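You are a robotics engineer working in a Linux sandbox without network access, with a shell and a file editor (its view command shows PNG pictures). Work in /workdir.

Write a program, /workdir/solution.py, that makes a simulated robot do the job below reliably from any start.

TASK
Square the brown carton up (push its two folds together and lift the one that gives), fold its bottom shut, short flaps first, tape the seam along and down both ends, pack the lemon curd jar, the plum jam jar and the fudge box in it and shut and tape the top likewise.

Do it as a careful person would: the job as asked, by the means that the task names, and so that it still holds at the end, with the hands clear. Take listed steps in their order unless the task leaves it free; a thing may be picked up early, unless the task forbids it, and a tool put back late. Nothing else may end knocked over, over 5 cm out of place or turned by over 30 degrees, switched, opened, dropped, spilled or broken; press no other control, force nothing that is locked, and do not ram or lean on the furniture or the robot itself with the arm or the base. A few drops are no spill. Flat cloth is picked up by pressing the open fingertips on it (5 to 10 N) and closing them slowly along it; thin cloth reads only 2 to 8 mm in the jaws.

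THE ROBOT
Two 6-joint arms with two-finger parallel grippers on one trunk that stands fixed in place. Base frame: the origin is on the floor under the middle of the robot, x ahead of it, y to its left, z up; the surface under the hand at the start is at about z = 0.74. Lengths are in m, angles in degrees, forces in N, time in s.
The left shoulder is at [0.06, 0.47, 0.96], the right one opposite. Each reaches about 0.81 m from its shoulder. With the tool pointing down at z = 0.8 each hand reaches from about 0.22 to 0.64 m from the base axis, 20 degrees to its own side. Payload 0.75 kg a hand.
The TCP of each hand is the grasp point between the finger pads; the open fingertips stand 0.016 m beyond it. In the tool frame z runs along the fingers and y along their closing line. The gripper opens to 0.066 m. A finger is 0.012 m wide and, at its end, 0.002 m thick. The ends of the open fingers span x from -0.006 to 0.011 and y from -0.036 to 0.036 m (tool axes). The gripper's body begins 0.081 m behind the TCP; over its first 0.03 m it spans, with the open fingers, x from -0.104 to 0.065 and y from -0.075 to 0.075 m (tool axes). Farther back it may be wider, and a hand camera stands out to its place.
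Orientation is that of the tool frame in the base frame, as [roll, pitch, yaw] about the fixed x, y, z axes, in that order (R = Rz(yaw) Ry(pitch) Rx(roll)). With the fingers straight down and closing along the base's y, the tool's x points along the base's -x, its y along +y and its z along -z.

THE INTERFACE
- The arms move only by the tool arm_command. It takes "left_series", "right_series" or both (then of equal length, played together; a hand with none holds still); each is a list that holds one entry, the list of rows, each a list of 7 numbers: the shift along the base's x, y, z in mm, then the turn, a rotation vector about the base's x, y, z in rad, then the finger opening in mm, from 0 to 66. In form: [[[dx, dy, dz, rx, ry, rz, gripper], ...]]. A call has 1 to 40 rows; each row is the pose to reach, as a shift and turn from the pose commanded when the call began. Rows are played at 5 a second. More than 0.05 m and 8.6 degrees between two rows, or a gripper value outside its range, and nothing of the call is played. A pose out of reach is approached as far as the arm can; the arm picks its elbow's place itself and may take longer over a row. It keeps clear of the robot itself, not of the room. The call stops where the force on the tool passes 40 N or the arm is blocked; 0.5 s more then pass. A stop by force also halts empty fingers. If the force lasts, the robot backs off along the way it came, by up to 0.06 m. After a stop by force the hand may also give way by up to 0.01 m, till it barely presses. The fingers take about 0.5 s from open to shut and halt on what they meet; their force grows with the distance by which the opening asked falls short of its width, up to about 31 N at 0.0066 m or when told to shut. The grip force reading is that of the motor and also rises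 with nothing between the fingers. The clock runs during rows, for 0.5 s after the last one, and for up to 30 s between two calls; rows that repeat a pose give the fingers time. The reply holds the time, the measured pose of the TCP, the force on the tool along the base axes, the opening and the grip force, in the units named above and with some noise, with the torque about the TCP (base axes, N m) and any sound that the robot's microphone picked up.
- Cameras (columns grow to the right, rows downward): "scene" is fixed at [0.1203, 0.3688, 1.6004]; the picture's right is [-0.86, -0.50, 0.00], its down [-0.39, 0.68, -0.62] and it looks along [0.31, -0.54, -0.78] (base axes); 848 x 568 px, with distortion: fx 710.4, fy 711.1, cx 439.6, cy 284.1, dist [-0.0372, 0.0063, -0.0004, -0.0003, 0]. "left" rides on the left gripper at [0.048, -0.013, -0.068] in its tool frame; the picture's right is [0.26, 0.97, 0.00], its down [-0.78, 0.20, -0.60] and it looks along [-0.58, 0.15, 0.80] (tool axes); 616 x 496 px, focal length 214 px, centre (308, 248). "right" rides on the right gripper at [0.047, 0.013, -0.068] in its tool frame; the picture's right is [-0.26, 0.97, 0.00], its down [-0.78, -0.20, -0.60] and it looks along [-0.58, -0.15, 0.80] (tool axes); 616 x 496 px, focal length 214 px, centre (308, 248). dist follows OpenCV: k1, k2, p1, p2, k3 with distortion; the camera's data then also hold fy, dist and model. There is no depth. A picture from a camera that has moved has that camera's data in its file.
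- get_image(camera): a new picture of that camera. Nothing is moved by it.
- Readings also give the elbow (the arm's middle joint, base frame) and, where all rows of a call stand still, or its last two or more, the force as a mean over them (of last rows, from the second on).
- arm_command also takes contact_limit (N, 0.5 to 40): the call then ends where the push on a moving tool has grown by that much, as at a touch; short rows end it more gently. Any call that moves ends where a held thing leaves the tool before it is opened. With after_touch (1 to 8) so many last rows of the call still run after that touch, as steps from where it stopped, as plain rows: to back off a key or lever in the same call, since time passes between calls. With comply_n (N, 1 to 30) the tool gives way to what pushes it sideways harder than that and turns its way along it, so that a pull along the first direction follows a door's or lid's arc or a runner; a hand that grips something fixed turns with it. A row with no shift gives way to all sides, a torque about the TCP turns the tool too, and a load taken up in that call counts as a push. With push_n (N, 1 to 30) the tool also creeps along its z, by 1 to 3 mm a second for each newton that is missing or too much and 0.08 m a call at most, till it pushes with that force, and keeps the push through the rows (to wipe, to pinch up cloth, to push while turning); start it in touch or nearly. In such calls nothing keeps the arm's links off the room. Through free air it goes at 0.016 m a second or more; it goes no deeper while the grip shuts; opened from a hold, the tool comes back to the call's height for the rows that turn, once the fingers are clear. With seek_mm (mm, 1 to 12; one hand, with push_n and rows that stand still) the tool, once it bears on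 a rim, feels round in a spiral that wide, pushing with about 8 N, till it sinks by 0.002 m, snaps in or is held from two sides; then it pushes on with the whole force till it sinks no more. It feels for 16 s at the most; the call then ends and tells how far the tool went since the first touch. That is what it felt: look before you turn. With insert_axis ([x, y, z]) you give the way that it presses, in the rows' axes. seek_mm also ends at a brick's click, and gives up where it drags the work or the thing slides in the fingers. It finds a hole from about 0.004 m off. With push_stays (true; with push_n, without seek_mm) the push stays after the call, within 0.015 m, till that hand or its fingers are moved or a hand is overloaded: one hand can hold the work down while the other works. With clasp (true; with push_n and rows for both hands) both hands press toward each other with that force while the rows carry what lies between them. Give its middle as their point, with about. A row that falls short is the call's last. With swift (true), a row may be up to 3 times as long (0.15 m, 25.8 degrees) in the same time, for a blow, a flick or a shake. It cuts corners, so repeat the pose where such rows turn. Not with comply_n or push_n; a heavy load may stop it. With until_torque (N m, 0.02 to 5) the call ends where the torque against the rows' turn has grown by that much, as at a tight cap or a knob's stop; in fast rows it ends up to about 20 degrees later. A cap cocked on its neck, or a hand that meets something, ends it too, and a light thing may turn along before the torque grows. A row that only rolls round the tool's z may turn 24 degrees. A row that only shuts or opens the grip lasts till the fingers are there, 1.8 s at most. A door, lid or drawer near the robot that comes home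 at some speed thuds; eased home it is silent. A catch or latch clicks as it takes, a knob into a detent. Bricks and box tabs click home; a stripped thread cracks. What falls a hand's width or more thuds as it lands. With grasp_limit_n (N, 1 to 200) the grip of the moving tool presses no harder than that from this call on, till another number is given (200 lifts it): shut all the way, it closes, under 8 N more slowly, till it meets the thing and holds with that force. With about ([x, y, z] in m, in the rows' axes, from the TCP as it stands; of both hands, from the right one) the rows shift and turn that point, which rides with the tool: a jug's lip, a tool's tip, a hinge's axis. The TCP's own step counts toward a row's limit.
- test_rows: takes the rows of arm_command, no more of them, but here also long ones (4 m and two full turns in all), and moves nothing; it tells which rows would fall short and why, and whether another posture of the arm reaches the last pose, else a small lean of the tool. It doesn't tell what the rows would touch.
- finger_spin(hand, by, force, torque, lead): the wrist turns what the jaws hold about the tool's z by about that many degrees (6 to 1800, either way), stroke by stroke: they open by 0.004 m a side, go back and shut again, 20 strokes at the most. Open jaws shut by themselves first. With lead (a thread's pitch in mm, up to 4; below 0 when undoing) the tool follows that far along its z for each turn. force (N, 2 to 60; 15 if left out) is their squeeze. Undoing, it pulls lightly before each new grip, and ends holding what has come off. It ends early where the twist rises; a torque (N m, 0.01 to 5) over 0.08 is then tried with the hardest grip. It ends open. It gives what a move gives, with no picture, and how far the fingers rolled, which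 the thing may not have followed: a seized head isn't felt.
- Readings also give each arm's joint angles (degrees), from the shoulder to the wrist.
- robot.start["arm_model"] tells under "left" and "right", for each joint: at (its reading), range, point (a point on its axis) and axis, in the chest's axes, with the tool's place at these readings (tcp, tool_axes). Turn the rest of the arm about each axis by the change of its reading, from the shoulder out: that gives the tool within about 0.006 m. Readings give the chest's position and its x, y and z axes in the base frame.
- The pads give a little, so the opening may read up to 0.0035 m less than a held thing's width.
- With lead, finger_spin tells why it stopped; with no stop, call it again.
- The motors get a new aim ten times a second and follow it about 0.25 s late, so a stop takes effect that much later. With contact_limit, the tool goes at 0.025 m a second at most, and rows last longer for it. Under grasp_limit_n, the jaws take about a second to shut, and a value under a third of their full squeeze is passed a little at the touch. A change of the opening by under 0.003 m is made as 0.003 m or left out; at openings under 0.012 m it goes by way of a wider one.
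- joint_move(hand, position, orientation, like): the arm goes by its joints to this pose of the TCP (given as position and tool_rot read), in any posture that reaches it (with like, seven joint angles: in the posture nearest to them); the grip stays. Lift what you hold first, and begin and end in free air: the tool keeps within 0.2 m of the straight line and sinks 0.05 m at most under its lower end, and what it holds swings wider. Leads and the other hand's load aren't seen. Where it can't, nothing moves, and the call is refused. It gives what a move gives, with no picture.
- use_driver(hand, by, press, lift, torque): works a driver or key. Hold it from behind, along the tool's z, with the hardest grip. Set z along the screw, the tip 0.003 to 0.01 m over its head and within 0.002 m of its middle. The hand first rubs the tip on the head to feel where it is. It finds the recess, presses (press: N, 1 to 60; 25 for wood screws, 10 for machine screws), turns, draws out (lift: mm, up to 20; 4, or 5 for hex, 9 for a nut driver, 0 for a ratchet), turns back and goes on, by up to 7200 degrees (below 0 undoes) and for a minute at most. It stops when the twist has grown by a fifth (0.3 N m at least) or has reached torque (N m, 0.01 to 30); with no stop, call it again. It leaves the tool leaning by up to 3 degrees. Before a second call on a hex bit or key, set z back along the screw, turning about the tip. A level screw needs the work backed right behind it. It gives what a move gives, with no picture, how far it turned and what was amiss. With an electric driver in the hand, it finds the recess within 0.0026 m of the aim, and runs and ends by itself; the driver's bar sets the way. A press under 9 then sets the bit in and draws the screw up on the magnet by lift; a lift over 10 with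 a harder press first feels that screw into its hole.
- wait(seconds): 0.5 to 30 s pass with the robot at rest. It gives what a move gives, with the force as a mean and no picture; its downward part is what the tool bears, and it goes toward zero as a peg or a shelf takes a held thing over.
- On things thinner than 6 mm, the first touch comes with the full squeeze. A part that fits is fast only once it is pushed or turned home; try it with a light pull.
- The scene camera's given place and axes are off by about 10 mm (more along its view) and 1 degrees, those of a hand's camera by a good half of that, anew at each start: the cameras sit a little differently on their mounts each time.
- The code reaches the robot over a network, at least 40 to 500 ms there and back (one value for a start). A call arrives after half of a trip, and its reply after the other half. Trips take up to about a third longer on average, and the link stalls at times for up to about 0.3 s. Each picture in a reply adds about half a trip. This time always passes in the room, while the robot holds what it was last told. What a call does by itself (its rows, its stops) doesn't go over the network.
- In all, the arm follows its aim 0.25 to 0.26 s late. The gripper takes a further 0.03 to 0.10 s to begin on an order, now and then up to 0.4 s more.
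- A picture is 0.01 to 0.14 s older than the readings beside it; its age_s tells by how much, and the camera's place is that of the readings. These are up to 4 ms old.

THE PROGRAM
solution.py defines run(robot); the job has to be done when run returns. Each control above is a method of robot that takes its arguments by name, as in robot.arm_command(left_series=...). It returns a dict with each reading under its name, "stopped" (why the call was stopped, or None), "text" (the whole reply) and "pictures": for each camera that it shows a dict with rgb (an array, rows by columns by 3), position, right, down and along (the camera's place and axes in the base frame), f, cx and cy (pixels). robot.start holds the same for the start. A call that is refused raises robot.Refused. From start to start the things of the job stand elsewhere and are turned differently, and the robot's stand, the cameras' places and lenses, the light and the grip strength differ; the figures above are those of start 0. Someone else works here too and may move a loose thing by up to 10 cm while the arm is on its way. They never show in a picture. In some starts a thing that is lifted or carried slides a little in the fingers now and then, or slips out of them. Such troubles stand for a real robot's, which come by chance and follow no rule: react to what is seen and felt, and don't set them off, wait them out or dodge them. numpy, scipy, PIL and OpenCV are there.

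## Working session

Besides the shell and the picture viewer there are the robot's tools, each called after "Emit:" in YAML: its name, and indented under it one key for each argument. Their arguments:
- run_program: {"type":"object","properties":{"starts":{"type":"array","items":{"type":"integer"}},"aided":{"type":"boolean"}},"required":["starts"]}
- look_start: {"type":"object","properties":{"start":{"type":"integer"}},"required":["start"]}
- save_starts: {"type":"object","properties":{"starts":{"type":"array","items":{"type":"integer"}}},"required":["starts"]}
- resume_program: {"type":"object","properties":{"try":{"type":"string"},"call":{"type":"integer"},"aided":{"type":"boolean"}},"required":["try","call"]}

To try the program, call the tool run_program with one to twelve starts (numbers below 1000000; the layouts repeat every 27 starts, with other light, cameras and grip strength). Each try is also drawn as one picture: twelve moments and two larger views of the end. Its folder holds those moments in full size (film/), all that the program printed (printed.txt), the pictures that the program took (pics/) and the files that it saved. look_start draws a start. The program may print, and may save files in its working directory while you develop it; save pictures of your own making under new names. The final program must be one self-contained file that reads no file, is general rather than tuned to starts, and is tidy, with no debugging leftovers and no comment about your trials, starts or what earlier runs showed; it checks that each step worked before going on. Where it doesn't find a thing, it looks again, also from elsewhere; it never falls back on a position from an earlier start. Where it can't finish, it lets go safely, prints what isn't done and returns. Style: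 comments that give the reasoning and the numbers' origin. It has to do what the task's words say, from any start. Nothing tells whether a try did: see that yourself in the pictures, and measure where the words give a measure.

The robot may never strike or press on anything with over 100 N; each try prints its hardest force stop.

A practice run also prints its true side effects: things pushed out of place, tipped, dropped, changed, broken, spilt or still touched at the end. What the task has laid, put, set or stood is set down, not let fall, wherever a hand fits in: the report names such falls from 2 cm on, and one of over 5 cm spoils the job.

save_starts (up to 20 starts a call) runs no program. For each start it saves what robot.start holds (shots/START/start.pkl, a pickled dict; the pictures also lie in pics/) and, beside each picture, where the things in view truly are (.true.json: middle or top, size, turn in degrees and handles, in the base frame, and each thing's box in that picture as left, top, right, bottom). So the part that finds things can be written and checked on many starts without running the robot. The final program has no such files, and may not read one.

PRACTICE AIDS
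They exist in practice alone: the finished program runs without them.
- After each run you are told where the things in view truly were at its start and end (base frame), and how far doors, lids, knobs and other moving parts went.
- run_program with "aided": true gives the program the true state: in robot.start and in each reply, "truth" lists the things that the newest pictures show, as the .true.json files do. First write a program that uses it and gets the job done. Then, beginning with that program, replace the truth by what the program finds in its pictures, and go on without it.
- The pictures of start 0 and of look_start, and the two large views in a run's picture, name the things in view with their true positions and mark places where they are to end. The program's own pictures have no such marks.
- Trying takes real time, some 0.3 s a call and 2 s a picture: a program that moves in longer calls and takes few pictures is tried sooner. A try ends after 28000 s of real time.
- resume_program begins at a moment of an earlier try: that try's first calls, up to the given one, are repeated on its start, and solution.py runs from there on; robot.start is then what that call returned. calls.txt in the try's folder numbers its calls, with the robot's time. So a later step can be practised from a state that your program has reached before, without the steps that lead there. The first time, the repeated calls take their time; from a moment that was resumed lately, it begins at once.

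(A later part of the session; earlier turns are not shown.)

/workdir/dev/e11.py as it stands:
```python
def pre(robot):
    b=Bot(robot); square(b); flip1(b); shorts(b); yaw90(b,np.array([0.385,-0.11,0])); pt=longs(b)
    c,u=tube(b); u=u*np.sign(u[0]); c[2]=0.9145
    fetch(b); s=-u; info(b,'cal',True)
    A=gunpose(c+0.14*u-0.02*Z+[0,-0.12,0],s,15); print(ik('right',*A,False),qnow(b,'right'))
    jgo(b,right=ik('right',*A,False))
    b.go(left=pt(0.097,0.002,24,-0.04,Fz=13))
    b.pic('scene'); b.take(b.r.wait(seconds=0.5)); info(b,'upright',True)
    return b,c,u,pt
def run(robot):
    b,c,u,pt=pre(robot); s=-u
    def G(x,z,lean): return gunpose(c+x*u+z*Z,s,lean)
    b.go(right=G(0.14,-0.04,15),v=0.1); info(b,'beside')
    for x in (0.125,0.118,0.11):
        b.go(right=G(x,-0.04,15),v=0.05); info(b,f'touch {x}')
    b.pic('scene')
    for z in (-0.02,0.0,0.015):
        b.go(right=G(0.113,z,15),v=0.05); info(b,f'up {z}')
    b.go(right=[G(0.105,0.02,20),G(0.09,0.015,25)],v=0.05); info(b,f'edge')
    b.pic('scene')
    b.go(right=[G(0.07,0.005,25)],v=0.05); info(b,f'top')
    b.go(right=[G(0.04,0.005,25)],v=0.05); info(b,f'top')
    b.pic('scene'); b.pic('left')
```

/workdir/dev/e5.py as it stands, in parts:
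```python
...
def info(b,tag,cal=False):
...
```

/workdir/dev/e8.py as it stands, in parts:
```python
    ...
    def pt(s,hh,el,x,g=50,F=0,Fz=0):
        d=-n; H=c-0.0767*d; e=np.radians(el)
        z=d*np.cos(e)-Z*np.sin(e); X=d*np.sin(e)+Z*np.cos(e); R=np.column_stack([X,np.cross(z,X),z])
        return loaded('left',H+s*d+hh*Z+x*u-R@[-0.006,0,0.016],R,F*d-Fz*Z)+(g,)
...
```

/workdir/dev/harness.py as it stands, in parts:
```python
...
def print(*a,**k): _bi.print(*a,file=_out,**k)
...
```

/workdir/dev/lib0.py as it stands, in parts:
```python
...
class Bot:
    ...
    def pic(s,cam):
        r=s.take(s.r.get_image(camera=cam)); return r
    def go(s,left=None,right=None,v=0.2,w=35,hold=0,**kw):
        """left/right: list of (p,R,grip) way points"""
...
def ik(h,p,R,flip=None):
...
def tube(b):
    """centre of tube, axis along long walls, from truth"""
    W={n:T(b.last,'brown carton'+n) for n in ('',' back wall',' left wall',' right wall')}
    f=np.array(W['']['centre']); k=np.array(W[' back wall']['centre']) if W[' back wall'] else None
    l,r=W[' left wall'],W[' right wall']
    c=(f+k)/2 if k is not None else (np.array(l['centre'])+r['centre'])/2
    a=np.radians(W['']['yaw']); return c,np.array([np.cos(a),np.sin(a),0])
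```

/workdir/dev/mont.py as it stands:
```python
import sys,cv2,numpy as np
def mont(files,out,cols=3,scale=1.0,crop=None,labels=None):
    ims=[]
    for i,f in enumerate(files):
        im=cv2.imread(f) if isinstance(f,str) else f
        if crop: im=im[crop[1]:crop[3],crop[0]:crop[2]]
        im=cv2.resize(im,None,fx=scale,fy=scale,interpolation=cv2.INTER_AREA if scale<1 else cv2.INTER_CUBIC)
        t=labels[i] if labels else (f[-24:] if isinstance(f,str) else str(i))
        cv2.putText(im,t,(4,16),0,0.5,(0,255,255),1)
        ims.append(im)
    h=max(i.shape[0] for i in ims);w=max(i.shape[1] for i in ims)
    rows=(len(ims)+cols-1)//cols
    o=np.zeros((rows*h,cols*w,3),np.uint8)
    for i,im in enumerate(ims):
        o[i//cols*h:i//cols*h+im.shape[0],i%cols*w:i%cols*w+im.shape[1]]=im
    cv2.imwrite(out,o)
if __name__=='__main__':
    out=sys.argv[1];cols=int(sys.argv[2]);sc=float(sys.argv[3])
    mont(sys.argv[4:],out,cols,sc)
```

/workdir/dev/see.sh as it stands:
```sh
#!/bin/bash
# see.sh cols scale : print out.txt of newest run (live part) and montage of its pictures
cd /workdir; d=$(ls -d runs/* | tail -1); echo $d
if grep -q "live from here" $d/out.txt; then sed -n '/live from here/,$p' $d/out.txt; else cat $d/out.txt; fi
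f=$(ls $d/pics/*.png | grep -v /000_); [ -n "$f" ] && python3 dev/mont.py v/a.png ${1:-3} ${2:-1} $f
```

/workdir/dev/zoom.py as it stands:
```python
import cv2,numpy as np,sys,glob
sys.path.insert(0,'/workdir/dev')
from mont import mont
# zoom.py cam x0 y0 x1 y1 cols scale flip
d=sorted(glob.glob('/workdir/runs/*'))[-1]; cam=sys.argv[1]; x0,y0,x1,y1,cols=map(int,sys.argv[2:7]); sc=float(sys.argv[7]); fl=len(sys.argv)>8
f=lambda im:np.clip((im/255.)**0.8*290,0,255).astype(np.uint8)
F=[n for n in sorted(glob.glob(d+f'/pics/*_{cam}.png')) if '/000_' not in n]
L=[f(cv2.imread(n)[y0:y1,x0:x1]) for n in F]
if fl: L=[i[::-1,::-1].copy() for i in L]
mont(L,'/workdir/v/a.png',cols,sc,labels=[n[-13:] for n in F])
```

View /workdir/v/a.png

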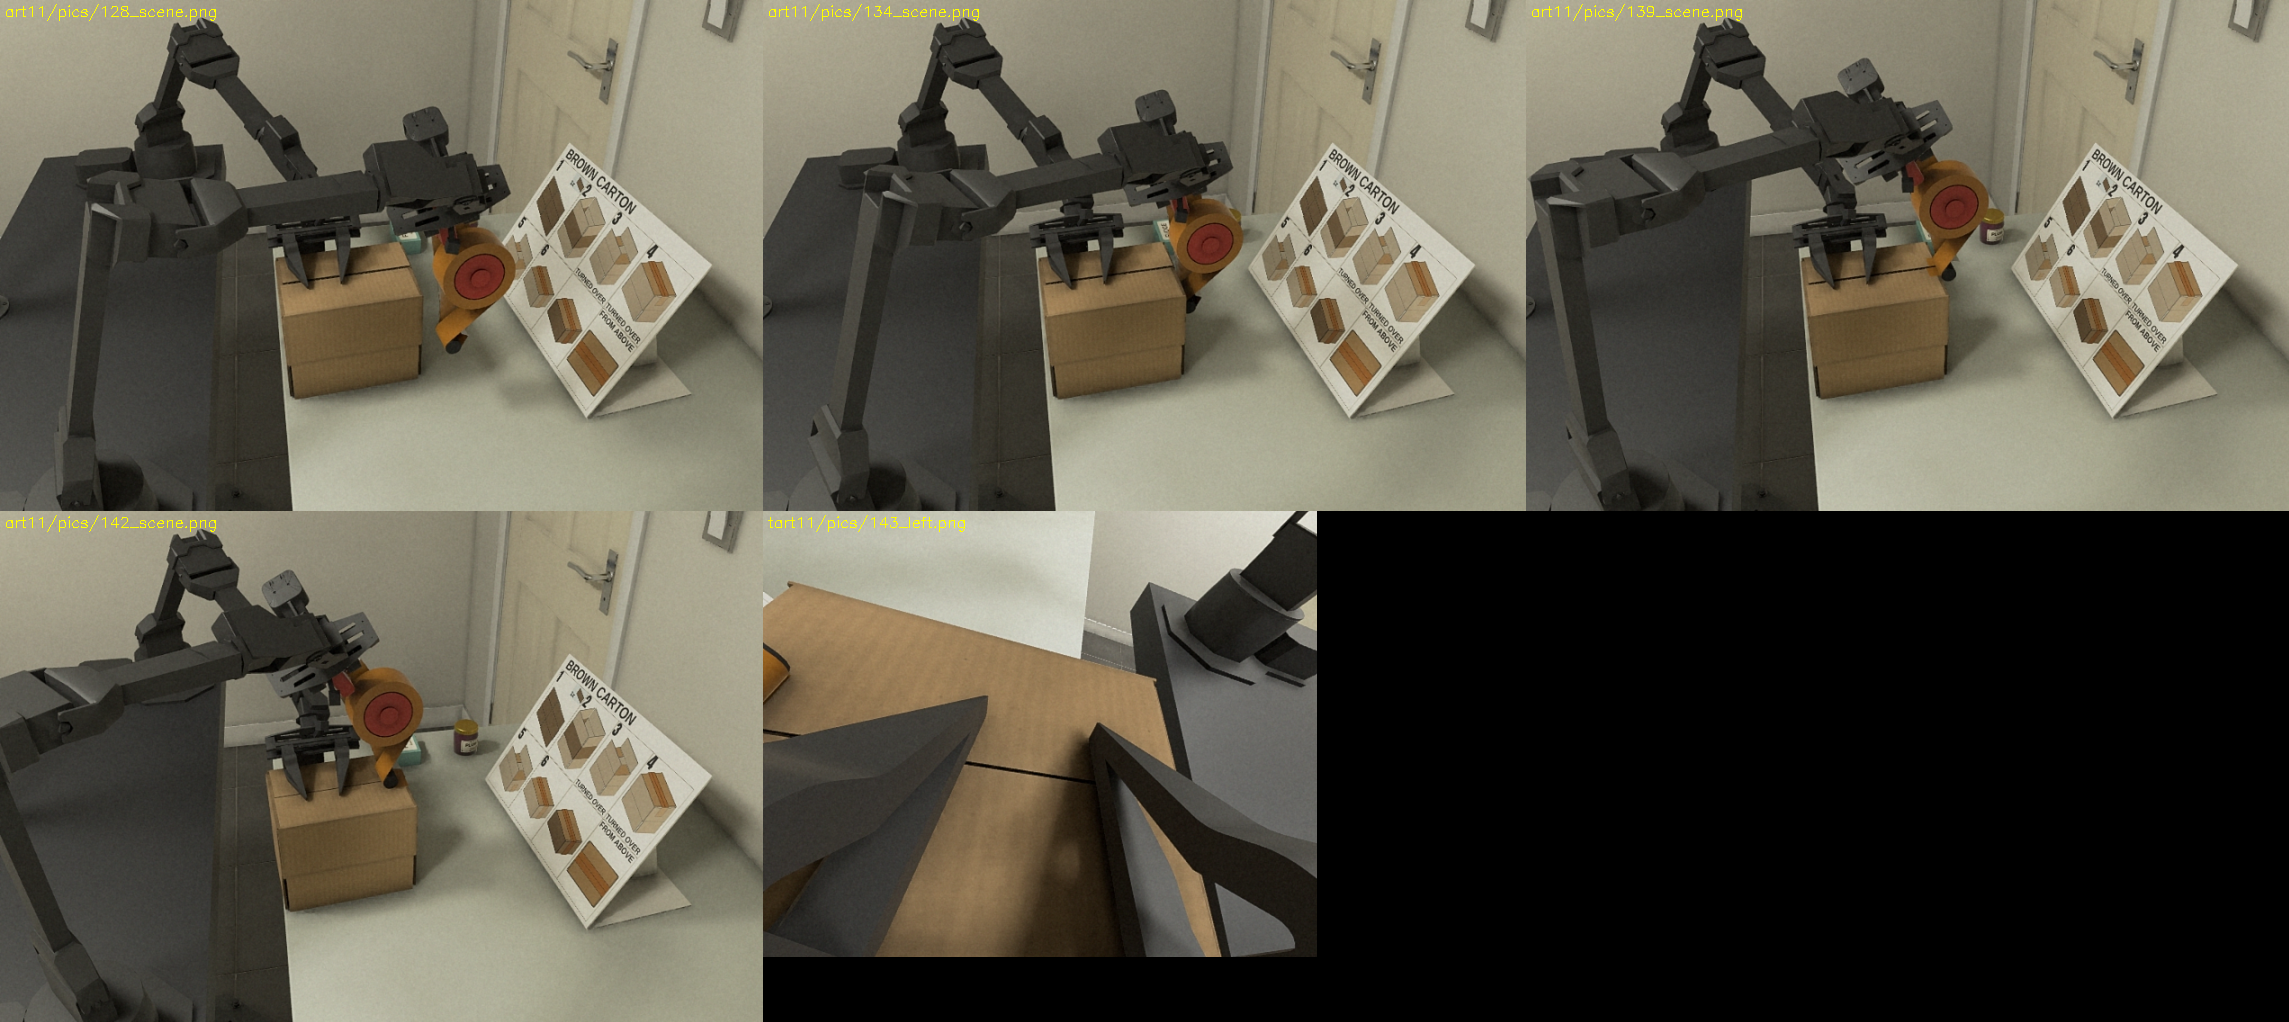

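```bash
cd /workdir; python3 dev/zoom.py scene 380 220 560 420 4 3; cat runs/040_start11/pics/142_scene.json; ls runs/040_start11/film
```

```text
{"position": [0.308, -0.9946, 1.5505], "right": [0.9821, -0.1884, 0.0], "down": [-0.106, -0.5523, -0.8269], "along": [0.1558, 0.8121, -0.5624], "f": 759.1, "cx": 439.6, "cy": 284.1, "fy": 759.9, "dist": [-0.0372, 0.0063, -0.0004, -0.0003, 0], "model": "radial", "age_s": 0.093}00_152s.png
01_152s.png
02_158s.png
03_158s.png
04_164s.png
05_164s.png
06_169s.png
07_169s.png
08_172s.png
09_172s.png
10_172s.png
11_172s.png
```

View /workdir/v/a.png

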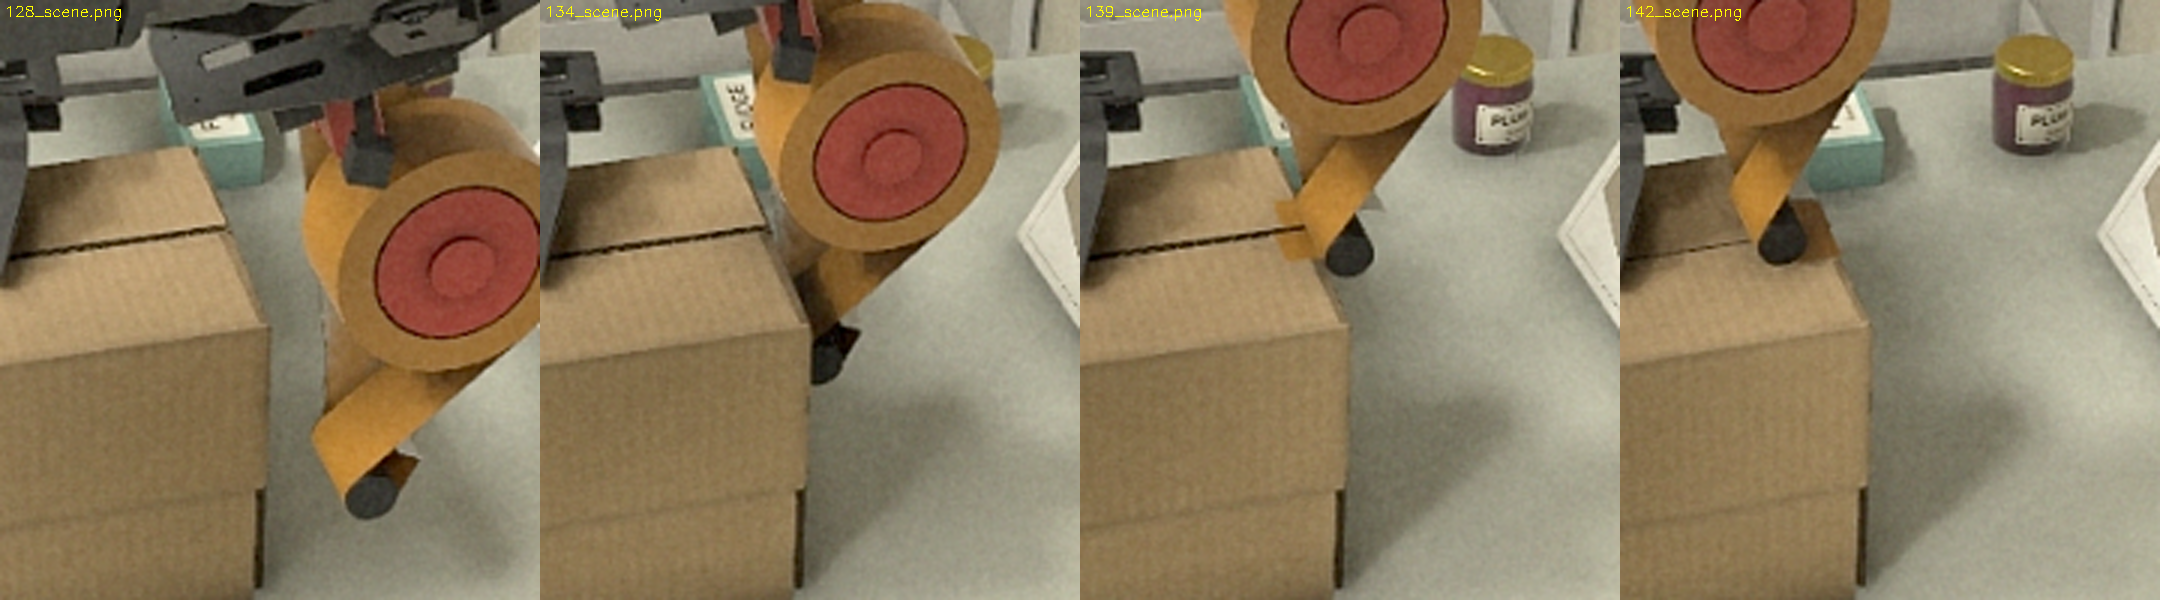

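View /workdir/runs/040_start11/film.png

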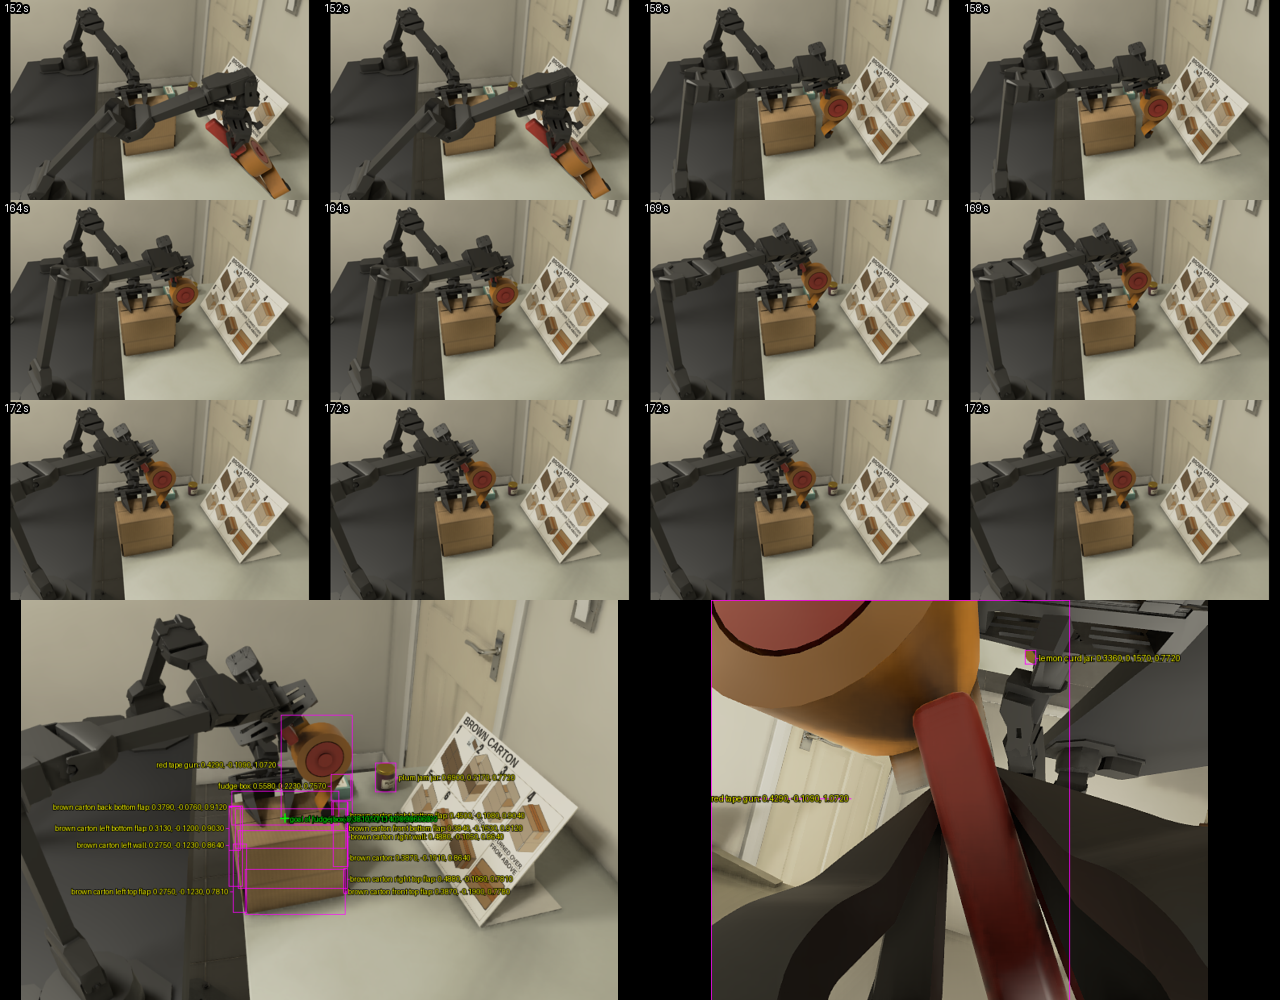

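```bash
cd /workdir; cat >> dev/e11.py <<'E'
    b.go(left=[pt(0.09,0.004,24,-0.04,Fz=5),pt(0.035,0.004,24,-0.04,Fz=5),pt(0.035,0.002,24,-0.04,Fz=13)],v=0.08); info(b,'left aside',True)
    c,u=tube(b); u=u*np.sign(u[0]); c[2]=0.9145; s=-u; print(c,u)
    for x,z,l in ((0.0,0.008,35),(-0.06,0.008,48),(-0.10,0.008,58),(-0.115,0.003,62),(-0.118,-0.02,62),(-0.116,-0.05,62)):
        print(ik('right',*G(x,z,l),False))
        b.go(right=G(x,z,l),v=0.05); info(b,f'on {x} {z} {l}')
        if x in(-0.06,-0.115): b.pic('left')
    b.pic('scene'); b.pic('left')
    for l in (52,44,36,28):
        b.go(right=G(-0.116,-0.05,l),v=0.05); info(b,f'cut {l}'); b.pic('scene')
E
bash dev/mk.sh "dev/lib0.py dev/e3.py dev/e6.py dev/e7.py dev/e8.py dev/e5.py dev/e11.py" 040_start11 109; tail -1 runs/040_start11/calls.txt
```

```text
109 172.2 s get_image
```

Emit:
resume_program:
  try: "040_start11"
  call: 109
  aided: true

```text
start 11: the program ran to its end; ended at 194 s after 19 calls; force stops 0; side effects: gift carton back bottom is still touched; gift gun is still touched; picture: runs/041_start11/film.png
truly, at the start (base frame, m): brown carton middle [0.494, -0.057, 0.742], turned -88.0 degrees; lemon curd jar middle [0.336, 0.157, 0.772], turned 67.0 degrees; brown carton inside top [0.452, -0.058, 0.818], turned -88.0 degrees; plum jam jar middle [0.69, 0.217, 0.772], turned 40.0 degrees; fudge box middle [0.558, 0.223, 0.757], turned 90.0 degrees; brown carton left bottom flap middle [0.411, -0.029, 0.748], turned to 0.0 degrees (shut 90.0, open 0.0); brown carton front bottom flap middle [0.408, -0.06, 0.742], turned to 0.0 degrees (shut 90.0, open 0.0); brown carton back bottom flap middle [0.413, -0.209, 0.751], turned to 0.0 degrees (shut 90.0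, open 0.0); brown carton left wall middle [0.493, -0.027, 0.748], turned to 2.0 degrees (shut 90.0, open 0.0); brown carton right bottom flap middle [0.418, -0.239, 0.744], turned to -0.0 degrees (shut 90.0, open 0.0); brown carton back wall middle [0.499, -0.207, 0.751], turned to 178.0 degrees (shut 90.0, open 0.0); brown carton left top flap middle [0.576, -0.024, 0.748], turned to 0.0 degrees (shut 90.0, open 0.0); brown carton right wall middle [0.5, -0.237, 0.744], turned to 2.0 degrees (shut 90.0, open 0.0); brown carton front top flap middle [0.581, -0.054, 0.742], turned to 0.0 degrees (shut 90.0, open 0.0); brown carton back top flap middle [0.586, -0.204, 0.751], turned to 0.0 degrees (shut 90.0, open 0.0)
truly, at the end (base frame, m): brown carton middle [0.375, -0.171, 0.864], turned 0.0 degrees; lemon curd jar middle [0.336, 0.157, 0.772], turned 67.0 degrees; brown carton inside top [0.375, -0.094, 0.906], turned 0.0 degrees; plum jam jar middle [0.69, 0.217, 0.772], turned 40.0 degrees; fudge box middle [0.558, 0.223, 0.757], turned 90.0 degrees; brown carton back bottom flap middle [0.376, -0.055, 0.911], turned to 91.0 degrees (shut 90.0, open 0.0); brown carton left bottom flap middle [0.306, -0.095, 0.902], turned to 98.6 degrees (shut 90.0, open 0.0); brown carton front bottom flap middle [0.375, -0.133, 0.911], turned to 90.7 degrees (shut 90.0, open 0.0); brown carton back wall middle [0.375, -0.017, 0.863], turned to 90.6 degrees (shut 90.0, open 0.0); red tape gun middle [0.229, -0.103, 1.008], turned -17.0 degrees; brown carton right bottom flap middle [0.445, -0.093, 0.901], turned to 100.9 degrees (shut 90.0, open 0.0); brown carton left wall middle [0.268, -0.095, 0.864], turned to 89.4 degrees (shut 90.0, open 0.0); brown carton right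 wall middle [0.482, -0.093, 0.864], turned to 89.4 degrees (shut 90.0, open 0.0); brown carton left top flap middle [0.268, -0.095, 0.781], turned to -0.0 degrees (shut 90.0, open 0.0); brown carton front top flap middle [0.375, -0.17, 0.778], turned to 2.3 degrees (shut 90.0, open 0.0); brown carton right top flap middle [0.482, -0.094, 0.781], turned to -0.0 degrees (shut 90.0, open 0.0)
truly, parts that move: brown carton left bottom flap turns from 90 (shut) to 0 (open) degrees: 0 at the start, 0 to 98.6 on the way, 98.6 at the end; brown carton front bottom flap turns from 90 (shut) to 0 (open) degrees: 0 at the start, 0 to 90.8 on the way, 90.7 at the end; brown carton back bottom flap turns from 90 (shut) to 0 (open) degrees: 0 at the start, 0 to 91 on the way, 91 at the end; brown carton left wall turns from 90 (shut) to 0 (open) degrees: 2 at the start, 2 to 89.4 on the way, 89.4 at the end; brown carton right bottom flap turns from 90 (shut) to 0 (open) degrees: -0 at the start, -0 to 100.9 on the way, 100.9 at the end; brown carton back wall turns from 90 (shut) to 0 (open) degrees: 178 at the start, 90.6 to 178 on the way, 90.6 at the end; brown carton left top flap turns from 90 (shut) to 0 (open) degrees: 0 at the start, 0 to 0 on the way, -0 at the end; brown carton right wall turns from 90 (shut) to 0 (open) degrees: 2 at the start, 2 to 89.4 on the way, 89.4 at the end
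```

```bash
cd /workdir; bash dev/see.sh 4 0.7
```

```text
runs/041_start11
======== live from here
[110] left aside t=175.3 e=[5. 3. 1.] er=[-0. -0.  2.] F=[5. 4. 4.] M=[0.04, -0.22, 0.16] w=22.4 Lz=0.9182 LF=[ 1. -2. 17.] roller est [ 439. -108.  921.] true [ 452. -108.  925.] slip [-2.  0.  4.] CAL [ 0.0509 -0.0162  0.0357] [ -2.3873 -38.5694  -4.8265] C[0.375, -0.172, 0.864] yaw0.0 tilt90 bbf=91 lbf=98 fbf=91 rbf=97 lw=89 rw=89 ftf=3 
[ 0.375  -0.0945  0.9145] [1. 0. 0.]
[ 55.2107 -15.4568   0.     115.6119  22.559   22.0638 -62.8506]
[111] on 0.0 0.008 35 t=177.9 e=[12. -2. -2.] er=[-1. -1.  1.] F=[6. 5. 1.] M=[-0.26, -0.18, -0.06] w=22.2 Lz=0.918 LF=[-1.  0. 20.] roller est [390. -99. 922.] true [ 392. -102.  925.] slip [ 0. -1.  1.] C[0.375, -0.172, 0.864] yaw0.0 tilt90 bbf=91 lbf=98 fbf=91 rbf=100 lw=89 rw=89 ftf=3  heard: rip
[ 81.1918 -22.385    0.     130.0872 -68.9501  21.7761  27.2183]
[112] on -0.06 0.008 48 t=181.1 e=[12. -1. -5.] er=[-2. -0. -0.] F=[ 4.  7. -1.] M=[-0.09, -0.16, -0.24] w=22.0 Lz=0.9179 LF=[-3. -1. 20.] roller est [ 327. -101.  918.] true [ 329. -103.  926.] slip [ 2. -1.  0.] C[0.375, -0.171, 0.864] yaw0.0 tilt90 bbf=91 lbf=98 fbf=91 lw=89 rbf=101 rw=89 ftf=3  heard: rip
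[101.268  -18.5197   0.     135.5821 -91.2601  42.6723  51.0947]
[114] on -0.1 0.008 58 t=183.4 e=[4. 0. 2.] er=[0. 2. 1.] F=[ 1.  0. -1.] M=[-0.02, 0.5, 0.11] w=21.8 Lz=0.9179 LF=[ 0.  0. 15.] roller est [273. -92. 919.] true [ 265. -104.  923.] slip [ 3. -4. -2.] C[0.375, -0.171, 0.864] yaw0.0 tilt90 bbf=91 lbf=99 fbf=91 rbf=101 lw=89 rw=89 ftf=2 
[108.1013 -14.3863   0.     137.0882 -95.1487  50.7797  56.8182]
[115] on -0.115 0.003 62 t=184.7 e=[ 4. -0.  2.] er=[-0.  2.  0.] F=[ 0.  1. -0.] M=[-0.02, 0.48, 0.14] w=21.8 Lz=0.9179 LF=[ 1. -0. 20.] roller est [259. -94. 914.] true [ 249. -103.  919.] slip [ 4. -4. -3.] C[0.375, -0.171, 0.864] yaw0.0 tilt90 bbf=91 lbf=99 fbf=91 rbf=101 lw=89 rw=89 ftf=2  heard: snap
[108.7907 -11.0818   0.     139.2809 -99.052   52.0185  63.7109]
[117] on -0.118 -0.02 62 t=186.0 e=[ 4. -1.  3.] er=[-0.  2.  0.] F=[-1.  1. -1.] M=[0.05, 0.32, -0.08] w=21.8 Lz=0.9179 LF=[ 0. -0. 19.] roller est [257. -94. 892.] true [ 247. -103.  898.] slip [ 4. -4. -2.] C[0.375, -0.171, 0.864] yaw0.0 tilt90 bbf=91 lbf=99 fbf=91 rbf=101 lw=89 rw=89 ftf=2 
[ 108.3317   -6.3455    0.      141.9542 -104.96     53.2285   72.924 ]
[118] on -0.116 -0.05 62 t=187.4 e=[ 2. -0.  2.] er=[-0.  2.  1.] F=[ 0.  0. -1.] M=[-0.1, 0.49, 0.08] w=21.8 Lz=0.9179 LF=[ 0. -0. 16.] roller est [256. -93. 861.] true [245. -99. 865.] slip [ 3. -3. -3.] C[0.375, -0.171, 0.864] yaw0.0 tilt90 bbf=91 lbf=99 fbf=91 rbf=101 lw=89 rw=89 ftf=2 
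[121] cut 52 t=189.1 e=[  2.  -3. -11.] er=[-1.  1.  0.] F=[-1.  1. -9.] M=[0.15, 0.16, -0.12] w=21.8 Lz=0.9179 LF=[ 1. -0. 16.] roller est [ 257. -101.  850.] true [ 249. -110.  856.] slip [ 2. -4. -2.] C[0.375, -0.171, 0.864] yaw0.0 tilt90 bbf=91 lbf=99 fbf=91 rbf=101 lw=89 rw=89 ftf=2 
[123] cut 44 t=190.7 e=[  2.  -3. -12.] er=[-2.  2.  0.] F=[-2.  3. -6.] M=[0.06, 0.29, -0.21] w=21.8 Lz=0.9179 LF=[ 0.  0. 20.] roller est [ 255. -102.  850.] true [ 249. -116.  855.] slip [ 2. -5. -2.] C[0.375, -0.171, 0.864] yaw0.0 tilt90 bbf=91 lbf=99 fbf=91 rbf=101 lw=89 rw=89 ftf=2 
[125] cut 36 t=192.1 e=[ -3.  -1. -11.] er=[-1.  2.  1.] F=[-1.  1. -6.] M=[-0.03, 0.28, -0.13] w=21.8 Lz=0.9179 LF=[ 1. -0. 15.] roller est [250. -99. 850.] true [ 243. -117.  854.] slip [ 2. -6. -3.] C[0.375, -0.171, 0.864] yaw0.0 tilt90 bbf=91 lbf=99 fbf=91 rbf=101 lw=89 rw=89 ftf=2 
[127] cut 28 t=193.5 e=[-5. -1. -4.] er=[-0.  3.  1.] F=[-5. -6. -5.] M=[0.2, 0.31, -0.06] w=21.8 Lz=0.9179 LF=[ 1.  0. 20.] roller est [245. -96. 857.] true [ 236. -117.  859.] slip [ 3. -6. -3.] C[0.375, -0.171, 0.864] yaw0.0 tilt90 bbf=91 lbf=99 fbf=91 rbf=101 lw=89 rw=89 ftf=2 
```

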